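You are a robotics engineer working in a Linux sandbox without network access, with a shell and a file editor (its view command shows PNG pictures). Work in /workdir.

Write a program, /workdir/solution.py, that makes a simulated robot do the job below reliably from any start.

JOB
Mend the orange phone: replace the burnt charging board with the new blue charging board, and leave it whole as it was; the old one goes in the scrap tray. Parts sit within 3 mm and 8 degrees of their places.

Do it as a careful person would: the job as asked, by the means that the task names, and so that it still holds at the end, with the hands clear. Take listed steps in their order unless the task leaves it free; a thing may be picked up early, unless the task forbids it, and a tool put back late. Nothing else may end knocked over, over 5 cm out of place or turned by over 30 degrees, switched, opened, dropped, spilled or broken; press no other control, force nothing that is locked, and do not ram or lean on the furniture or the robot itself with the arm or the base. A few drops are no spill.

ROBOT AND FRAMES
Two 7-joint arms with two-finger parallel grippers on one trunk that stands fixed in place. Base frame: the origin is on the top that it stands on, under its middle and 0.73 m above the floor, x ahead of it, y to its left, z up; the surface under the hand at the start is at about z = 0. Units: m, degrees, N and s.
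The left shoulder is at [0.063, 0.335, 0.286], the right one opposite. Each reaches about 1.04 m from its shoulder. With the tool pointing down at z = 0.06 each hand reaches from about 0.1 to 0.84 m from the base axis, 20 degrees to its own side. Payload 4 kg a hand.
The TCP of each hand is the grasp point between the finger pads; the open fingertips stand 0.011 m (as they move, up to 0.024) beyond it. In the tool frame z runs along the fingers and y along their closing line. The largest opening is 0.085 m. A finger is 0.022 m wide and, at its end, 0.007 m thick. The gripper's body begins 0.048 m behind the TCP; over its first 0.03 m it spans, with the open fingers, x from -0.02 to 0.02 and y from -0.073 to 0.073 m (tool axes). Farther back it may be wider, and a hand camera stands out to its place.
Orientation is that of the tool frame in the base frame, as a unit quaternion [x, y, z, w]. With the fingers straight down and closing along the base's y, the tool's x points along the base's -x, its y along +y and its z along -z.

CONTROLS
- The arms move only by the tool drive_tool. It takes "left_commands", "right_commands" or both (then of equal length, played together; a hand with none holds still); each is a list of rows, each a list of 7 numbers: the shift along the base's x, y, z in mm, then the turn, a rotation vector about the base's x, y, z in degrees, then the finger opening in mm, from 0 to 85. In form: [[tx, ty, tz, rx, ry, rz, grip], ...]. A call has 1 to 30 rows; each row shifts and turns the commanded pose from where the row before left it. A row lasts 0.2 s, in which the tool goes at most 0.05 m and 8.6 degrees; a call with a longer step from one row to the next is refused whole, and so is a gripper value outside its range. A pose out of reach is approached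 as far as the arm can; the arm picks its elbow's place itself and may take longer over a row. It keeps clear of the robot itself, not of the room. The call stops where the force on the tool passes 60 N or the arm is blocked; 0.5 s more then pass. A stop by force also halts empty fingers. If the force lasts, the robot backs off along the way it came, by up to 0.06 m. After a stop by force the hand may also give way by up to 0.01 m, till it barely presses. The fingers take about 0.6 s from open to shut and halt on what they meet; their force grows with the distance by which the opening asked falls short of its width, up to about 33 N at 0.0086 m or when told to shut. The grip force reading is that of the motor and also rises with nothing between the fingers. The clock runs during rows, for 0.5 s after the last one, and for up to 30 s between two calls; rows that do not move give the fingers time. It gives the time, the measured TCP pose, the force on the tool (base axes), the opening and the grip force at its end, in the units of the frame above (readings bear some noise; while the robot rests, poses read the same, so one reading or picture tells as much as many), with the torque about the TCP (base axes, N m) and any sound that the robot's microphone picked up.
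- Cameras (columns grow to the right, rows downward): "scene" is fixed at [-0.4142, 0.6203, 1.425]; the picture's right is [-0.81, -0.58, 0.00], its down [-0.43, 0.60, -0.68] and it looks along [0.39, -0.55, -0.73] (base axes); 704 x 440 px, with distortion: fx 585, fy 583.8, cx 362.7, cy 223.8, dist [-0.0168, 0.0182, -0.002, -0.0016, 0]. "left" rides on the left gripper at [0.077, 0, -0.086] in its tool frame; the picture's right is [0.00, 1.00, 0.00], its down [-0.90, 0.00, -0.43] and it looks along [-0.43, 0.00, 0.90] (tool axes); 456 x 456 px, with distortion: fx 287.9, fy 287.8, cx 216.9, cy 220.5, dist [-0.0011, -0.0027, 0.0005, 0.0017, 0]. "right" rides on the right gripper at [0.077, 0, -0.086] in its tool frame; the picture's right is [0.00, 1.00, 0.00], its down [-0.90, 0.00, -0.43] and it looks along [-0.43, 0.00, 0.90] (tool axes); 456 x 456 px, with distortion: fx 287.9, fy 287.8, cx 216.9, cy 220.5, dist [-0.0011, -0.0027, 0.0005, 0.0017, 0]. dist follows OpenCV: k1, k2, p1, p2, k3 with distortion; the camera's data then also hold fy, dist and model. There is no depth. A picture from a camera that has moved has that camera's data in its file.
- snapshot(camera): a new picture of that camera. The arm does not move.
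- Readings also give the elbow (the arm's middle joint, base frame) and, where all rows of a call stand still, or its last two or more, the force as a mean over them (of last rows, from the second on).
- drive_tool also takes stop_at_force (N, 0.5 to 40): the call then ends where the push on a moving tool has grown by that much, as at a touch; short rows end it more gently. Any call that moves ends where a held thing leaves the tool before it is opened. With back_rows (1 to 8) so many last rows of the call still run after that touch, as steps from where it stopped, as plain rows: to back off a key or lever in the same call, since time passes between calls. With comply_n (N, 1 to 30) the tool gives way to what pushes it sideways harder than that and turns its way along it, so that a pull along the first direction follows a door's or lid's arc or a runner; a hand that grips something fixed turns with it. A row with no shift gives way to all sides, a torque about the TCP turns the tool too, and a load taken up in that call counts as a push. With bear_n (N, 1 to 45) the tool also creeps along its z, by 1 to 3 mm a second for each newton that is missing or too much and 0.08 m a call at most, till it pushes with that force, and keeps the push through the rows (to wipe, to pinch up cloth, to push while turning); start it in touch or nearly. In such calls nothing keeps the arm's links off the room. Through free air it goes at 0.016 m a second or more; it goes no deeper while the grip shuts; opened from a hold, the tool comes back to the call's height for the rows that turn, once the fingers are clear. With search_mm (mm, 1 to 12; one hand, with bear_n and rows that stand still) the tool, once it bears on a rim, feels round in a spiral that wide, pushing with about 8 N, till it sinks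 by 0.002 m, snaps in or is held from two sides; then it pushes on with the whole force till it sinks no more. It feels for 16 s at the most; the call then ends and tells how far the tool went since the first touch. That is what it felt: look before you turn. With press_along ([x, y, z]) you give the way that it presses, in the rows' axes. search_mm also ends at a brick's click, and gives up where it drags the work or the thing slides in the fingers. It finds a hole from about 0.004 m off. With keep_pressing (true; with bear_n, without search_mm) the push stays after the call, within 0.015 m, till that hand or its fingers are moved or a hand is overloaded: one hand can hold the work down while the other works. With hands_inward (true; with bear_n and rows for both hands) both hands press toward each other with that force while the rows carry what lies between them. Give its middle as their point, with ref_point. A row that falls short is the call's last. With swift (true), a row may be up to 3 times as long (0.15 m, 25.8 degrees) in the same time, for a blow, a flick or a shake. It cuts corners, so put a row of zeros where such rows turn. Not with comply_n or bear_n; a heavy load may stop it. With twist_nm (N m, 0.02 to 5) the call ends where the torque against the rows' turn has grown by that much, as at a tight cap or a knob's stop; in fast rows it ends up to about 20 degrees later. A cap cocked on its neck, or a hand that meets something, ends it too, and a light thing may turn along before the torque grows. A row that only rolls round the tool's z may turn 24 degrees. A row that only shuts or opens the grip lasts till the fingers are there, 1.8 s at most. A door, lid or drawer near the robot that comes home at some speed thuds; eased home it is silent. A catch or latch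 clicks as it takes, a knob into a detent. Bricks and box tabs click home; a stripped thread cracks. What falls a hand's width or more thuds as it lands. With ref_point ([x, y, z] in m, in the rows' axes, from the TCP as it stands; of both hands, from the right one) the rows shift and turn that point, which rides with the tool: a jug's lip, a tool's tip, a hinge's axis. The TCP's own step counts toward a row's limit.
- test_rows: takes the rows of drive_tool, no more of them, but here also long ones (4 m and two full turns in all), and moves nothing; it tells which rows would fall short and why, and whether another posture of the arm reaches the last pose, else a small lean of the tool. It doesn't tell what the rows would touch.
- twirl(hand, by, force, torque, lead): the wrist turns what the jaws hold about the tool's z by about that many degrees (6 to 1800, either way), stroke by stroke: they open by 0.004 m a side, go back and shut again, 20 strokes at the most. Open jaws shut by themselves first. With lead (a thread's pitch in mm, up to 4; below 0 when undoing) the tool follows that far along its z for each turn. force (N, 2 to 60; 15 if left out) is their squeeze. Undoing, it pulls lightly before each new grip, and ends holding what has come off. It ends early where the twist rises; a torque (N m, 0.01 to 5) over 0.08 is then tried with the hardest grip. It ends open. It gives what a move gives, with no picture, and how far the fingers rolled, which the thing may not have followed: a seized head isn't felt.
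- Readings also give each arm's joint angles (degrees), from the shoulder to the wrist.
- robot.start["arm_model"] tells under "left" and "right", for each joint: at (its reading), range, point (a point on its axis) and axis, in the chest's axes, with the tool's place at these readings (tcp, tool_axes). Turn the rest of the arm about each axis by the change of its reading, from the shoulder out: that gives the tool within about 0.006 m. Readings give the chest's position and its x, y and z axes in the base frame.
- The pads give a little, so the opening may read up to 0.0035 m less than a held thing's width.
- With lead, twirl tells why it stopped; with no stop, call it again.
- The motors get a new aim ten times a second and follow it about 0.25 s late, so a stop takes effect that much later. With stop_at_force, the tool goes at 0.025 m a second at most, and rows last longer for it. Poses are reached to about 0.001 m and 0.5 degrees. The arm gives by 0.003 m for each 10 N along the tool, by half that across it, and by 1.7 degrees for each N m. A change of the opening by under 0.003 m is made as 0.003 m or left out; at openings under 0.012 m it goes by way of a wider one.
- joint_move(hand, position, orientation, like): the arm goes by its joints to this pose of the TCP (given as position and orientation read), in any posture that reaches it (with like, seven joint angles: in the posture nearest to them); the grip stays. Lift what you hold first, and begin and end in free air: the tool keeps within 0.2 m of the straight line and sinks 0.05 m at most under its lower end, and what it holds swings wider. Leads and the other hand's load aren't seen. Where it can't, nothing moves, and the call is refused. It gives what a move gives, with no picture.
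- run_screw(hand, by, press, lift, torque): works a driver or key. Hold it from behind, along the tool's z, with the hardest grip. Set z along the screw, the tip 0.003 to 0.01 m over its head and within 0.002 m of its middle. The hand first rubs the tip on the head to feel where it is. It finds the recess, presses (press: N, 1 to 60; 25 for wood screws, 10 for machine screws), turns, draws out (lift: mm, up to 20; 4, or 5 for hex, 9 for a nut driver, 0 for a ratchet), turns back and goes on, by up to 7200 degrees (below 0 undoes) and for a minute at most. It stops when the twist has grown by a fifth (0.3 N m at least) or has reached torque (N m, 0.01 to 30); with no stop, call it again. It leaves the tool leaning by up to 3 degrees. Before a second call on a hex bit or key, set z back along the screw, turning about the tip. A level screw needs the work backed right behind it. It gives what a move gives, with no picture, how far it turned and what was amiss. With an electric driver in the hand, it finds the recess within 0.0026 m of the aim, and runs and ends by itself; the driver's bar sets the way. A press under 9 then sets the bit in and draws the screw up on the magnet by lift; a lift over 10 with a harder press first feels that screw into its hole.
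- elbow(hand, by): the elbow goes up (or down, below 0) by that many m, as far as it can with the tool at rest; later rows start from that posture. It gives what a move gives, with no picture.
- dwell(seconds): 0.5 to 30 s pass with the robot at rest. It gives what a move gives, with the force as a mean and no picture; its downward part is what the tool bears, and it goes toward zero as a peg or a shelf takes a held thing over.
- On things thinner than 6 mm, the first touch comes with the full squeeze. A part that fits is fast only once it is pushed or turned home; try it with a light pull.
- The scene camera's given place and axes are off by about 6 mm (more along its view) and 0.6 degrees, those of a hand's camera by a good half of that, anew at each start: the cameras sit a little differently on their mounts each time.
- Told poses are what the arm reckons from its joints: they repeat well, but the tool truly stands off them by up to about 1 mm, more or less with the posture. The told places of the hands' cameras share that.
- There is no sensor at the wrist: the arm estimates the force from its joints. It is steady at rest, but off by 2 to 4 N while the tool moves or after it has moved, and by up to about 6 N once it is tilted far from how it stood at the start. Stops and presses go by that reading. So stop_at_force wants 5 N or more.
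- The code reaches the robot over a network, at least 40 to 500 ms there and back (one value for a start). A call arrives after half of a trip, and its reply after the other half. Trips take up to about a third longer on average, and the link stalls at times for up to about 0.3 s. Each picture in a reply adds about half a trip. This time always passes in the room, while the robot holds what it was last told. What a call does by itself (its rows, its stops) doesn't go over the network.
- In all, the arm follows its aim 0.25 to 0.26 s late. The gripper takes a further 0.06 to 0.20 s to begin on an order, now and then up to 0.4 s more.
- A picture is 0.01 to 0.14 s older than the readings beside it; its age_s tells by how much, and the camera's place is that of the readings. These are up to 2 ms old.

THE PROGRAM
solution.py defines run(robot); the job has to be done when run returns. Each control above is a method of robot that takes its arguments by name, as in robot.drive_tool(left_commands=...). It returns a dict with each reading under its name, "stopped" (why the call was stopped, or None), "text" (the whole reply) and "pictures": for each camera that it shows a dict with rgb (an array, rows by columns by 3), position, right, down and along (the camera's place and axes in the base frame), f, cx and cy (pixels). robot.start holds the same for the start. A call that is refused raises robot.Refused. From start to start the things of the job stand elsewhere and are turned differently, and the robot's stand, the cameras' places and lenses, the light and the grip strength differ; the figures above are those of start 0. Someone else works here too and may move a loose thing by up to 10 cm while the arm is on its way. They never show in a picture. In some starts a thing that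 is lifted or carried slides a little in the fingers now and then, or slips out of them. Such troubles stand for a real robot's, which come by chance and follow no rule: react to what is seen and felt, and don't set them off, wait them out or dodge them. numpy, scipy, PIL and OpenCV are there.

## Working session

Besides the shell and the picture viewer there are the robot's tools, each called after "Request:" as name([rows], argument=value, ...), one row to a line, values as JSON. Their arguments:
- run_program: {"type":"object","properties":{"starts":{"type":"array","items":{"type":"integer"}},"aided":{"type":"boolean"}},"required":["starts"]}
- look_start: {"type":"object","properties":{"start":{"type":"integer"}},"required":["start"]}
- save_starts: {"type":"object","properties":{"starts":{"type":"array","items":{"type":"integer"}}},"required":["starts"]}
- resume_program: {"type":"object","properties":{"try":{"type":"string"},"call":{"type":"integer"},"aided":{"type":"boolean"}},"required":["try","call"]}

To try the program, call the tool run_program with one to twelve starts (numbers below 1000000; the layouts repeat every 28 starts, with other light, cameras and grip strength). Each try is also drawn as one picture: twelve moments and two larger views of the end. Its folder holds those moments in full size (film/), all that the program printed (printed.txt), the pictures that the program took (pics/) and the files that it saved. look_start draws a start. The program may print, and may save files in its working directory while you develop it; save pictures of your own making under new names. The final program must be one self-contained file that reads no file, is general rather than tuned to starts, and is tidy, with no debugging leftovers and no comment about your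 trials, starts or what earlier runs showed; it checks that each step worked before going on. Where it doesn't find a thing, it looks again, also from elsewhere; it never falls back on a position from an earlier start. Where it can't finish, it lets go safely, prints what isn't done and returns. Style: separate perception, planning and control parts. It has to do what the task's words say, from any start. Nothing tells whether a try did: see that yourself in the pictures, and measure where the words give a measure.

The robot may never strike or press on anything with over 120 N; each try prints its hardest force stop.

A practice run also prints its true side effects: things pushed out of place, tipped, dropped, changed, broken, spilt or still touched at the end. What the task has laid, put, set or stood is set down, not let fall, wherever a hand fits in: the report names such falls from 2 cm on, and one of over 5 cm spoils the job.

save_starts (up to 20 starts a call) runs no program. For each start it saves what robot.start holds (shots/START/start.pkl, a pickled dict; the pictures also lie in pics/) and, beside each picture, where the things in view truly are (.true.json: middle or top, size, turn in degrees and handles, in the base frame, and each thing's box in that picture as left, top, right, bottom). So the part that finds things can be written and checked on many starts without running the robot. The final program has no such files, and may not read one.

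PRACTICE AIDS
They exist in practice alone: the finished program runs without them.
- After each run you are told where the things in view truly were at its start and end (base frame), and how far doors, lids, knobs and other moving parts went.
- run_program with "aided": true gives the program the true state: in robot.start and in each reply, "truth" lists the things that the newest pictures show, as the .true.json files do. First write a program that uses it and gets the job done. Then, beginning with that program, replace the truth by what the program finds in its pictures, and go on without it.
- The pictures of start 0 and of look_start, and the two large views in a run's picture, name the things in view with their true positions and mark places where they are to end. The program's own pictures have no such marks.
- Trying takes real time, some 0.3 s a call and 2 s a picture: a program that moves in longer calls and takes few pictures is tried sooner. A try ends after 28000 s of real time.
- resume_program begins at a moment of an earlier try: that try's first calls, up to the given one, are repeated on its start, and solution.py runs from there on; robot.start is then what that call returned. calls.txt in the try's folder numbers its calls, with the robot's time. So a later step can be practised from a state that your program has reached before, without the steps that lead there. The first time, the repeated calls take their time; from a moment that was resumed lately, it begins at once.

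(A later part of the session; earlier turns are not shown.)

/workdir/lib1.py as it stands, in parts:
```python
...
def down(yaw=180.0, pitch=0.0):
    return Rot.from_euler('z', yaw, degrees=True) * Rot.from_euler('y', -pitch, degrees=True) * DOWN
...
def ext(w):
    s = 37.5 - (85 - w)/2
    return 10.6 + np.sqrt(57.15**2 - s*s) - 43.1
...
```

View /workdir/tmp/a.png

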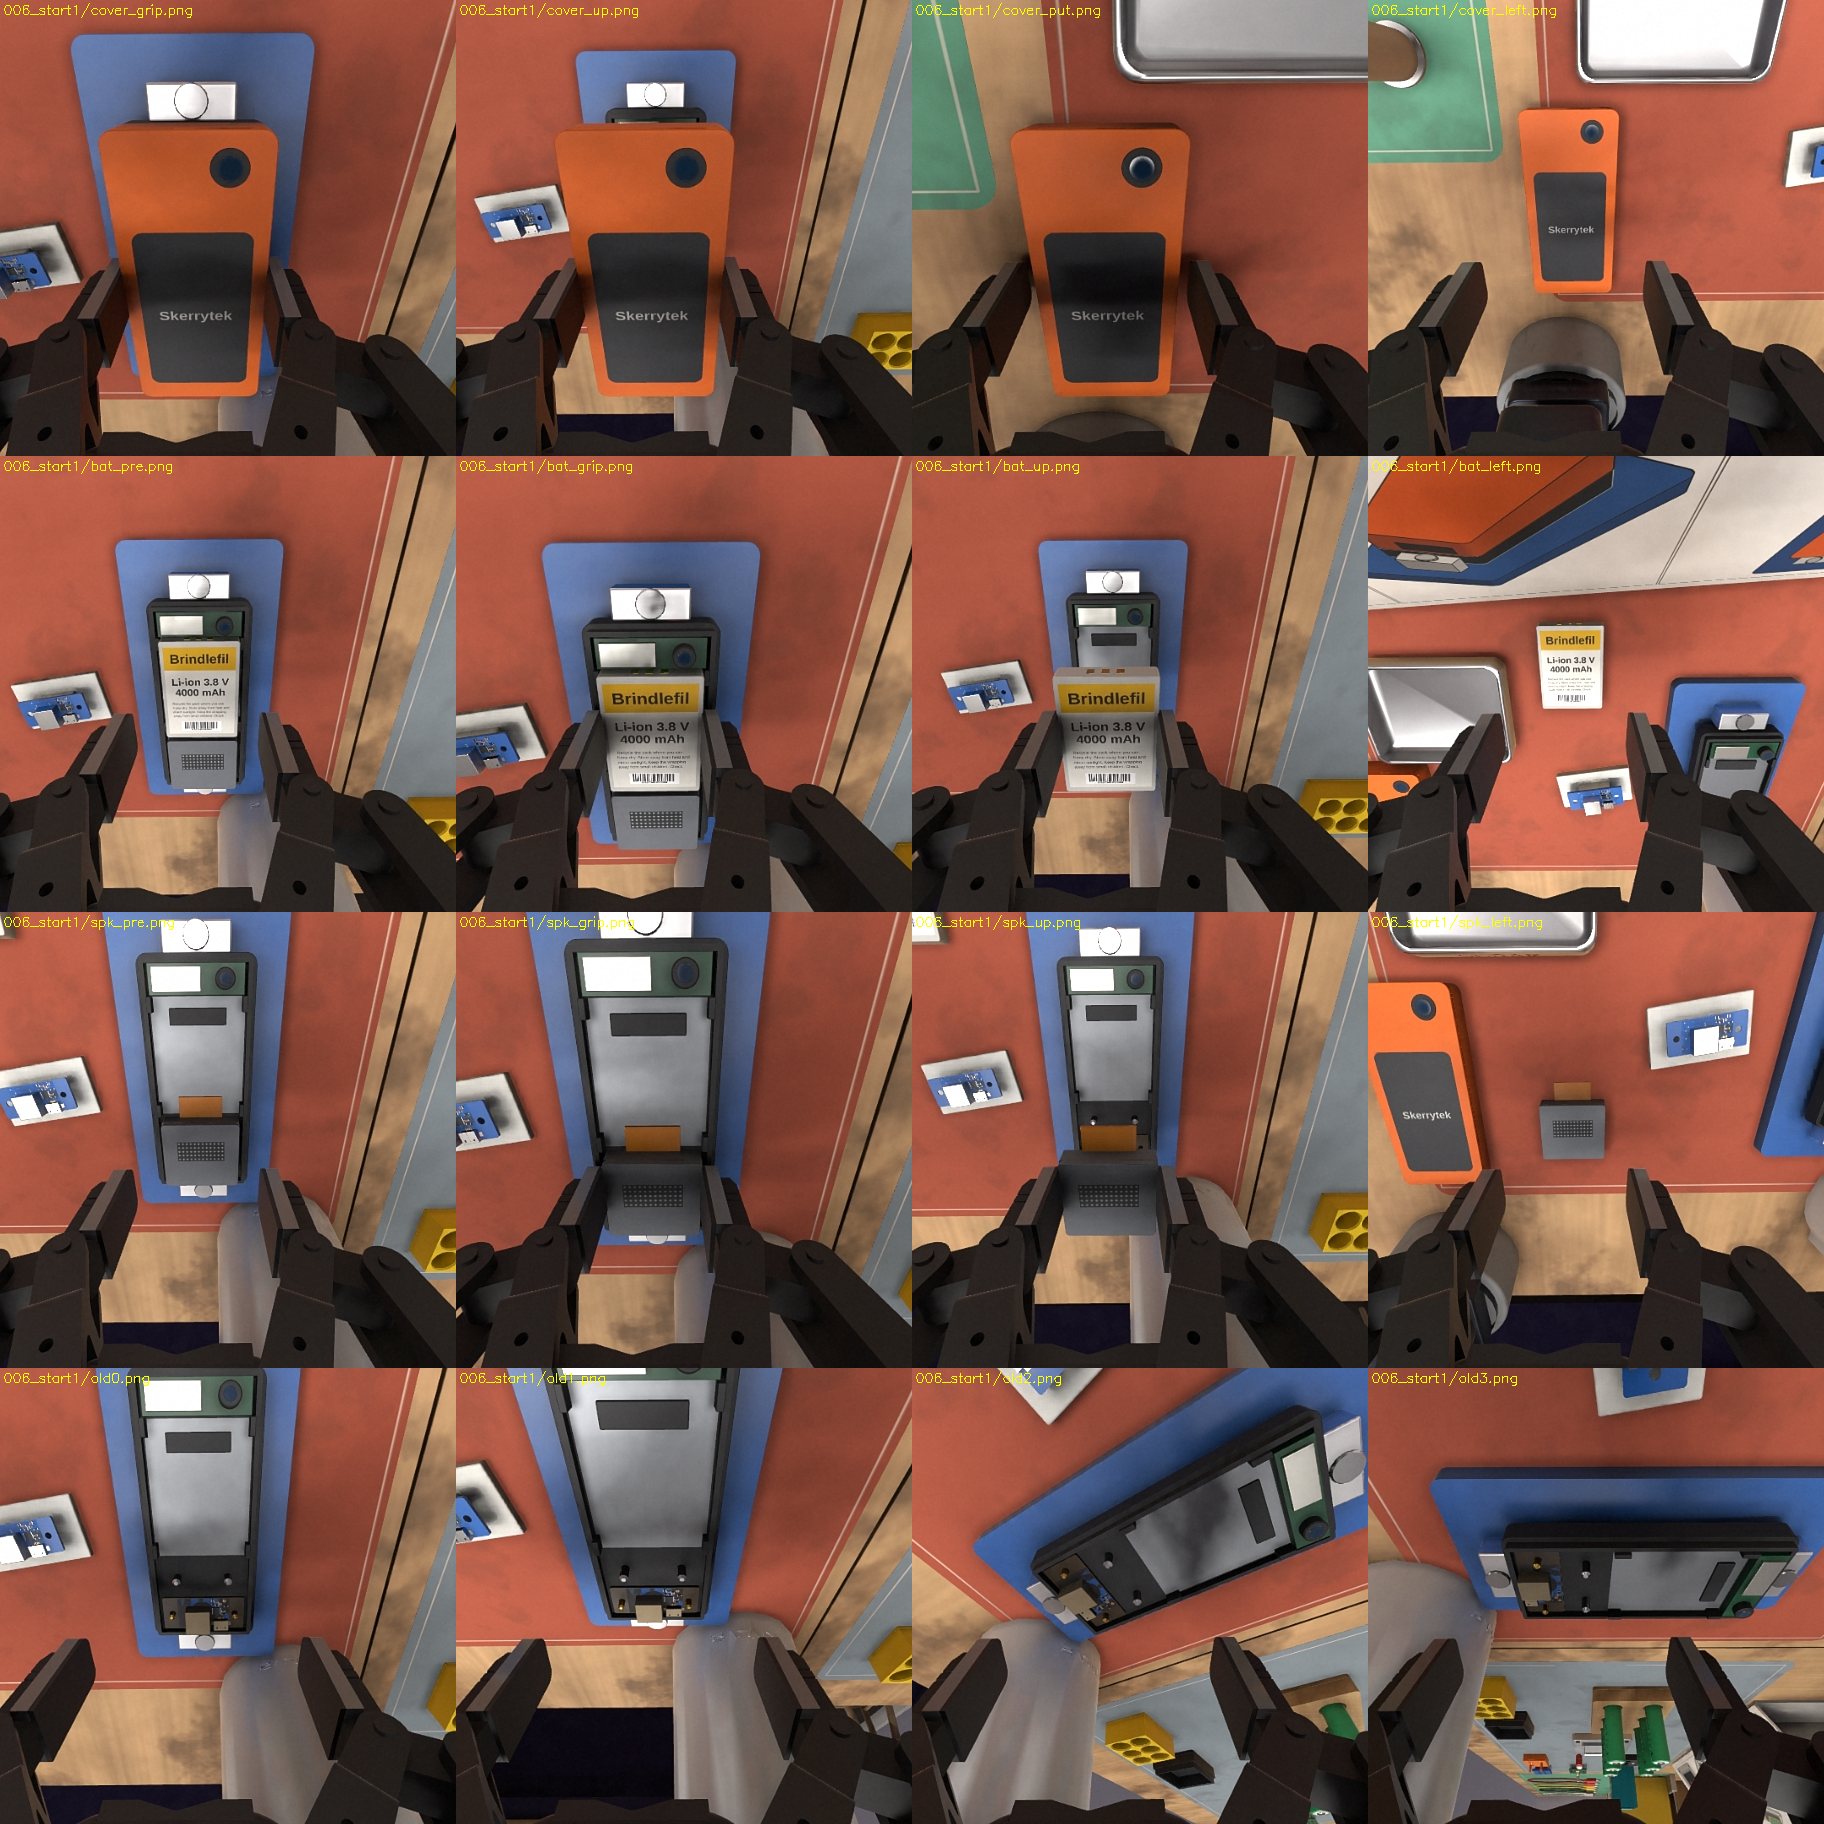

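View /workdir/tmp/b.png

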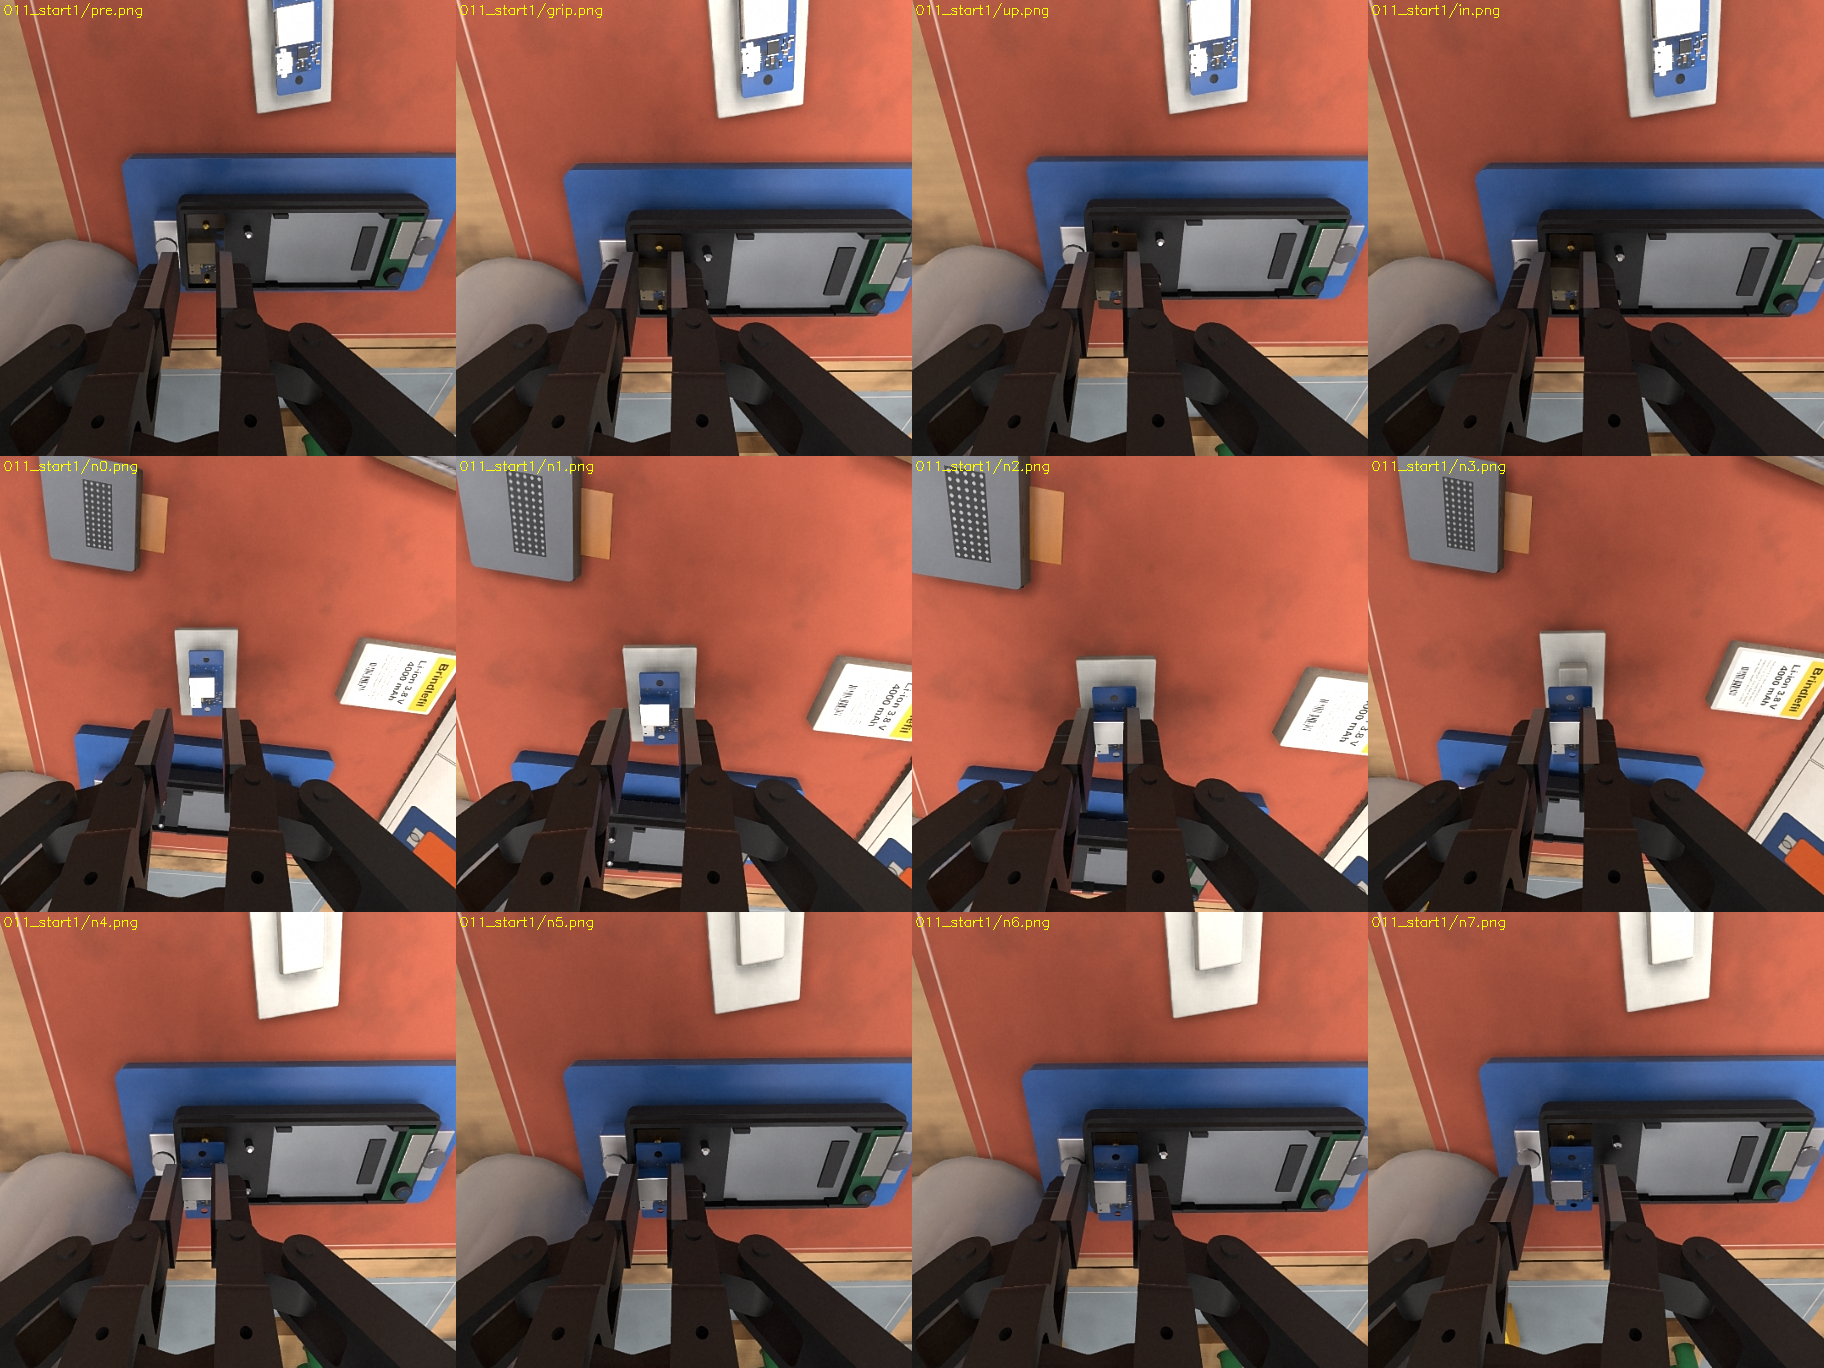

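```bash
mkdir -p /workdir/src; cd /workdir; cat > src/a_geometry.py <<'EOF'
"""Mend the orange phone: open it, swap its charging board, and close it again.

The left arm does the work and its hand camera does the measuring.
Lengths are in mm, angles in degrees, forces in N; a pose is a 4 x 4 matrix.
"""
from collections import namedtuple
from dataclasses import dataclass

import cv2
import numpy as np
from scipy.optimize import least_squares
from scipy.spatial.transform import Rotation


class Failure(Exception):
    """A step that cannot be finished."""


# ----------------------------------------------------------------------------
# Geometry
# ----------------------------------------------------------------------------

def make_pose(shift=(0, 0, 0), turn=(0, 0, 0)):
    pose = np.eye(4)
    pose[:3, :3] = Rotation.from_rotvec(turn, degrees=True).as_matrix()
    pose[:3, 3] = shift
    return pose


def flat_pose(x, y, z, yaw):
    return make_pose((x, y, z), (0, 0, yaw))


def inverse(pose):
    return np.linalg.inv(pose)


def transform(pose, points):
    return np.asarray(points, float) @ pose[:3, :3].T + pose[:3, 3]


def shifted(pose, x=0.0, y=0.0, z=0.0):
    """The pose moved along the base's axes."""
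    return make_pose((x, y, z)) @ pose


def at_height(pose, z):
    return shifted(pose, z=z - pose[2, 3])


def yaw_of(pose):
    return np.degrees(np.arctan2(pose[1, 0], pose[0, 0]))


def tilt_of(pose):
    return np.degrees(np.arccos(min(1.0, abs(pose[2, 2]))))


def wrap(angle):
    return (angle + 180) % 360 - 180


def difference(goal, start):
    """Shift and rotation vector, in the base's axes, that lead from start to goal."""
    turn = Rotation.from_matrix(goal[:3, :3] @ start[:3, :3].T).as_rotvec(degrees=True)
    return np.concatenate([goal[:3, 3] - start[:3, 3], turn])


def advanced(pose, step):
    """The pose after a step such as difference() gives."""
    result = make_pose(pose[:3, 3] + step[:3], step[3:6])
    result[:3, :3] = result[:3, :3] @ pose[:3, :3]
    return result


def gap(a, b):
    """Distance and angle between two poses."""
    step = difference(a, b)
    return np.linalg.norm(step[:3]), np.linalg.norm(step[3:])


def tool_pose(point, heading, lean=0.0):
    """The tool pointing down with its camera toward the heading; a lean tips the
    fingers toward the camera's side."""
    return (flat_pose(*point, heading) @ make_pose(turn=(0, -lean, 0))
            @ make_pose(turn=(180, 0, 0)))


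def finger_reach(opening):
    """How far the fingertips stand beyond the TCP; they swing on a linkage."""
    return np.sqrt(57.15 ** 2 - (opening / 2 - 5) ** 2) - 32.7


def finger_boxes(opening):
    """The room that the gripper takes in the tool frame, as (x0, x1, y0, y1, z0, z1)."""
    tip, pad = finger_reach(opening), opening / 2
    one_side = [(-12, 12, pad - 0.7, pad + 8.5, tip - 40, tip + 1),
                (-15, 15, pad + 5, pad + 16, tip - 60, tip - 17),
                (-20, 20, pad + 3, pad + 30, tip - 70, tip - 33),
                (-20, 20, pad + 20, 75, -80, tip - 42)]
    other_side = [(x0, x1, -y1, -y0, z0, z1) for x0, x1, y0, y1, z0, z1 in one_side]
    return one_side + other_side + [(-38, 38, -45, 45, -120, -56)]


EOF
python - <<'EOF'
import sys; sys.path.insert(0,'/workdir')
exec(open('/workdir/src/a_geometry.py').read())
from lib1 import down, ext
for yaw,p in ((180,0),(270,4),(115,-15)):
    print(np.abs(down(yaw,p).as_matrix()-tool_pose((0,0,0),yaw-180,p)[:3,:3]).max(), np.abs(down(yaw,p).as_matrix()-tool_pose((0,0,0),yaw-180,-p)[:3,:3]).max(), tool_pose((0,0,0),yaw-180,p)[:3,2])
print([(round(ext(w),1),round(finger_reach(w),1)) for w in (0,14,42,56,80)])
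EOF
grep -n "down(" exp7.py | head; cat runs/011_start1/printed.txt | head -50; cat runs/011_start1/solution.py | tail -45
```

```text
1.2246467991473532e-16 1.2246467991473532e-16 [ 0.0000000e+00 -1.2246468e-16 -1.0000000e+00]
0.1395129474882506 3.3306690738754696e-16 [ 1.37953729e-16  6.97564737e-02 -9.97564050e-01]
0.5176380902050415 4.440892098500626e-16 [-0.10938165  0.23456972 -0.96592583]
[(np.float64(24.4), np.float64(24.2)), (np.float64(24.6), np.float64(24.4)), (np.float64(22.4), np.float64(22.2)), (np.float64(19.8), np.float64(19.6)), (np.float64(12.7), np.float64(12.5))]
6:    R=down(180); p=np.array([x,-275,ztip+ext(w)])
14:    L.go([460, -10, 360]); L.go([270,-150,330],down(90)); L.go([220,-200,200],down(179)); L.go([200,-270,120],down(180))
18:    L.go([190,-240,100], down(180), grip=19)
19:    R=down(270,3); p=np.array([144.1,-269.5,30.5])-R.apply([0,0,24.5])
30:    L.go([265,-65,70],down(270)); L.go([265,-65,20],step=3,stop_at_force=6,say='tray'); L.grip(22); L.go([265,-65,80],hold=1);  tr(L.snap('tray'),'burnt')
31:    R=down(279,3); c=np.array([186,-177,0])+Rot.from_euler('z',9,degrees=True).apply([-2.9,5.5,18]); p=c-R.apply([0,0,24.5])
36:    L.go(pg+[0,0,14],down(270,3),hold=2); t=L.snap('n4'); tr(t,'new')
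== cover [ 194.9 -275.1   50.3] F [-0.4  3.5  0.5] open 55.9 37.9  
None [ 195.3 -276.    62.3] F [ 1.1  1.4 -1.9] open 55.9 38.5  ['heard: pop']
in [ 195.4 -275.1   51.5] F [-0.1  1.3  0.5] open 55.9 38.3 stopped in row 12 F; 
  bear 10 [ 195.4 -275.2   51.4] F [-0.9  5.3  9.8] open 55.9 39.4  
      dz 1.1
  bear 15 [ 195.5 -275.2   51.3] F [-1.3  7.4 14.3] open 55.9 38.3  
      dz 1.0
  bear 20 [ 195.5 -275.2   51.3] F [-1.9 10.1 20.5] open 55.9 38.8  
      dz 1.0
  bear 25 [ 195.5 -275.2   51.1] F [-2.2 12.  24.9] open 55.9 38.9  
      dz 0.8
  bear 30 [ 194.9 -275.1   50.3] F [-3.  16.3 30.7] open 55.9 39.2  ['heard: snap']
      dz 0.0
  bear 35 [ 194.9 -275.1   50.3] F [-3.4 18.5 35.5] open 55.9 38.9  
      dz 0.0
None [ 194.8 -275.5   69.6] F [ 0.8  0.5 -2.2] open 55.9 38.3  ['heard: pop']
== bat [ 210.1 -274.7   53.6] F [ 1.9  2.3 -1.1] open 42.0 39.0  
in [ 210.  -275.    53.8] F [0.9 1.1 0.7] open 42.0 39.0 stopped in row 12 F; 
  bear 10 [ 210.  -275.1   53.7] F [ 0.1  2.7 10.2] open 42.0 38.5  
      dz 0.1
  bear 15 [ 210.  -275.1   53.7] F [-0.3  4.8 14.7] open 42.0 39.1  
      dz 0.1
  bear 20 [ 210.  -275.1   53.7] F [-0.8  6.9 19.4] open 42.0 38.8  
      dz 0.1
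  bear 25 [ 210.  -275.1   53.7] F [-1.3  9.1 24.1] open 42.0 39.0  
      dz 0.1
  bear 30 [ 210.1 -275.2   53.7] F [-1.9 11.9 30.1] open 42.0 39.7  
      dz 0.1
  bear 35 [ 210.1 -275.2   53.6] F [-2.4 14.1 34.9] open 42.0 38.7  
      dz 0.0
== spk [ 164.6 -274.4   54.6] F [-0.4  1.6 -1.7] open 42.0 38.9  ['heard: pop']
in [ 164.2 -274.5   56. ] F [1.5 1.1 1.4] open 42.0 38.9 stopped in row 11 F; 
  bear 10 [ 164.  -274.7   55.8] F [ 1.4  3.6 10. ] open 42.0 38.6  
      dz 1.2
  bear 15 [ 164.1 -275.    55.7] F [ 0.2  5.9 16. ] open 42.0 39.1  
      dz 1.1
  bear 20 [ 164.2 -274.8   54.6] F [ 0.3  6.8 18.7] open 42.0 38.8  ['heard: snap']
      dz 0.0
  bear 25 [ 164.2 -274.8   54.5] F [-0.3  9.8 24.1] open 42.0 38.2  
      dz -0.1
  bear 30 [ 164.2 -274.8   54.3] F [-1.  12.9 30.8] open 42.0 38.8  
      dz -0.3
  bear 35 [ 164.4 -274.8   54. ] F [-1.3 14.8 35.3] open 42.0 38.5  
      dz -0.6
None [ 163.6 -273.8   73.5] F [ 0.7  1.4 -1.8] open 42.0 39.1  ['heard: pop']
near [ 163.8 -247.4   94.6] F [ 0.7  0.7 -0.9] open 19.2 0.1  
[92.9, 48.2, 25.5, 76.9, -23.4, 57.0, -153.1]
over [ 143.8 -267.    75.1] F [0.9 1.1 0. ] open 16.3 0.1  
above [ 144.  -268.    61.3] F [-0.6  1.3 -0.9] open 16.3 0.1  
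touch [ 143.6 -267.8   52.9] F [0.7 2.4 0. ] open 16.3 0.3 stopped in row 8 F;  
    r = A.robot.test_rows(**{A.side+'_commands': [[*map(float,d), *map(float,w), A.g]]})
    print('TEST', tag, np.round(p,1), r['text'][:300].replace('\n',' | ').replace('left hand would fall short: row 1 ',''))
def tr(r, key):
    for t in r.get('truth') or []:
        if key in t['name']: print('    ', t['name'], t.get('centre'), t['yaw'], t.get('tilt'), t.get('foot_top_z'))
def seat(L, pg, forces=(10,15,20,25,30,35)):
    for n in forces:
        r=L.rows([[0,0,0,0,0,0,L.g]]*5, bear_n=n, say=f'  bear {n}'); print('      dz', round(L.p[2]-pg[2],1))
        if 'click' in r['text']: break
def trial(L, x, ztip, w, to, name):
    R=down(180); p=np.array([x,-275,ztip+ext(w)])
    L.go(p+[0,0,40],R,grip=w+10); L.go(p,step=10,hold=1); L.grip(0,say='== '+name); pg=L.p.copy()
    L.go(pg+[0,0,12],step=3,hold=1)
    L.go(pg+[0,0,-5],step=1.5,stop_at_force=8,say='in'); seat(L,pg)
    L.go(pg+[0,0,40],step=4)
    L.go([*to,pg[2]+40]); L.go([*to,40]); L.go([*to,15],step=3,stop_at_force=6); L.grip(w+12); L.go([*to,100])
def run(robot):
    L = Arm(robot)
    L.go([460, -10, 360]); L.go([270,-150,330],down(90)); L.go([220,-200,200],down(179)); L.go([200,-270,120],down(180))
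    trial(L,195,30,56,(150,-10),'cover')
    trial(L,210,32,42,(300,-160),'bat')
    trial(L,165,32,42,(130,-100),'spk')
    L.go([190,-240,100], down(180), grip=19)
    R=down(270,3); p=np.array([144.1,-269.5,30.5])-R.apply([0,0,24.5])
    L.go(p+[20,20,40],R,say='near'); print(L.r['left_joint angles'])
    L.go(p+[0,0,20],R,hold=2,say='over',grip=17); L.snap('pre')
    L.go(p+[0,0,6],R,say='above')
    L.go(p+[0,0,-5],R,step=1.5,stop_at_force=5,say='touch'); pt=L.p.copy()
    L.go(p+[0,0,6],R,say='above',grip=20);  L.go([p[0],p[1],pt[2]+0.5],R,say='at',hold=1)
    L.grip(0,say='grip'); L.snap('grip'); pg=L.p.copy()
    for i in range(6): L.go(L.cp+[0,0,0.8],hold=2,say='pull')
    L.go(pg+[0,0,12],hold=2,say='up'); tr(L.snap('up'),'burnt')
    L.go(pg+[0,0,-5],step=1.5,stop_at_force=8,say='in'); seat(L,pg,(10,15,20,25)); tr(L.snap('in'),'burnt')
    L.go(pg+[0,0,12],step=3,hold=2,say='up')
    L.go([265,-65,70],down(270)); L.go([265,-65,20],step=3,stop_at_force=6,say='tray'); L.grip(22); L.go([265,-65,80],hold=1);  tr(L.snap('tray'),'burnt')
    R=down(279,3); c=np.array([186,-177,0])+Rot.from_euler('z',9,degrees=True).apply([-2.9,5.5,18]); p=c-R.apply([0,0,24.5])
    L.go([p[0],p[1],80],R,hold=2,say='overnew'); L.snap('n0'); print(L.r['left_joint angles'])
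    L.go(p+[0,0,12],R,hold=2,say='overnew'); L.snap('n1')
    L.go(p,R,hold=1); L.grip(0,say='grip'); L.snap('n2')
    L.go([p[0],p[1],75],step=10,hold=2); tr(L.snap('n3'),'new')
    L.go(pg+[0,0,14],down(270,3),hold=2); t=L.snap('n4'); tr(t,'new')
    c=[x for x in t['truth'] if 'new' in x['name']][0]['centre']; d=np.array([147-c[0]*1000,-275-c[1]*1000,0])
    L.go(L.cp+d+[0,0,-22],step=1.5,stop_at_force=8,say='in'); seat(L,pg,(10,15,20,25)); tr(L.snap('n5'),'new')
    L.grip(20); L.go(L.cp+[0,0,15],hold=1); tr(L.snap('n6'),'new'); L.grip(0); L.go(L.cp+[0,-2,-20],step=1.5,stop_at_force=6,say='top'); seat(L,pg,(10,15,20,25,30))
    L.go(L.cp+[0,0,25],hold=1,grip=30); tr(L.snap('n7'),'new')
```

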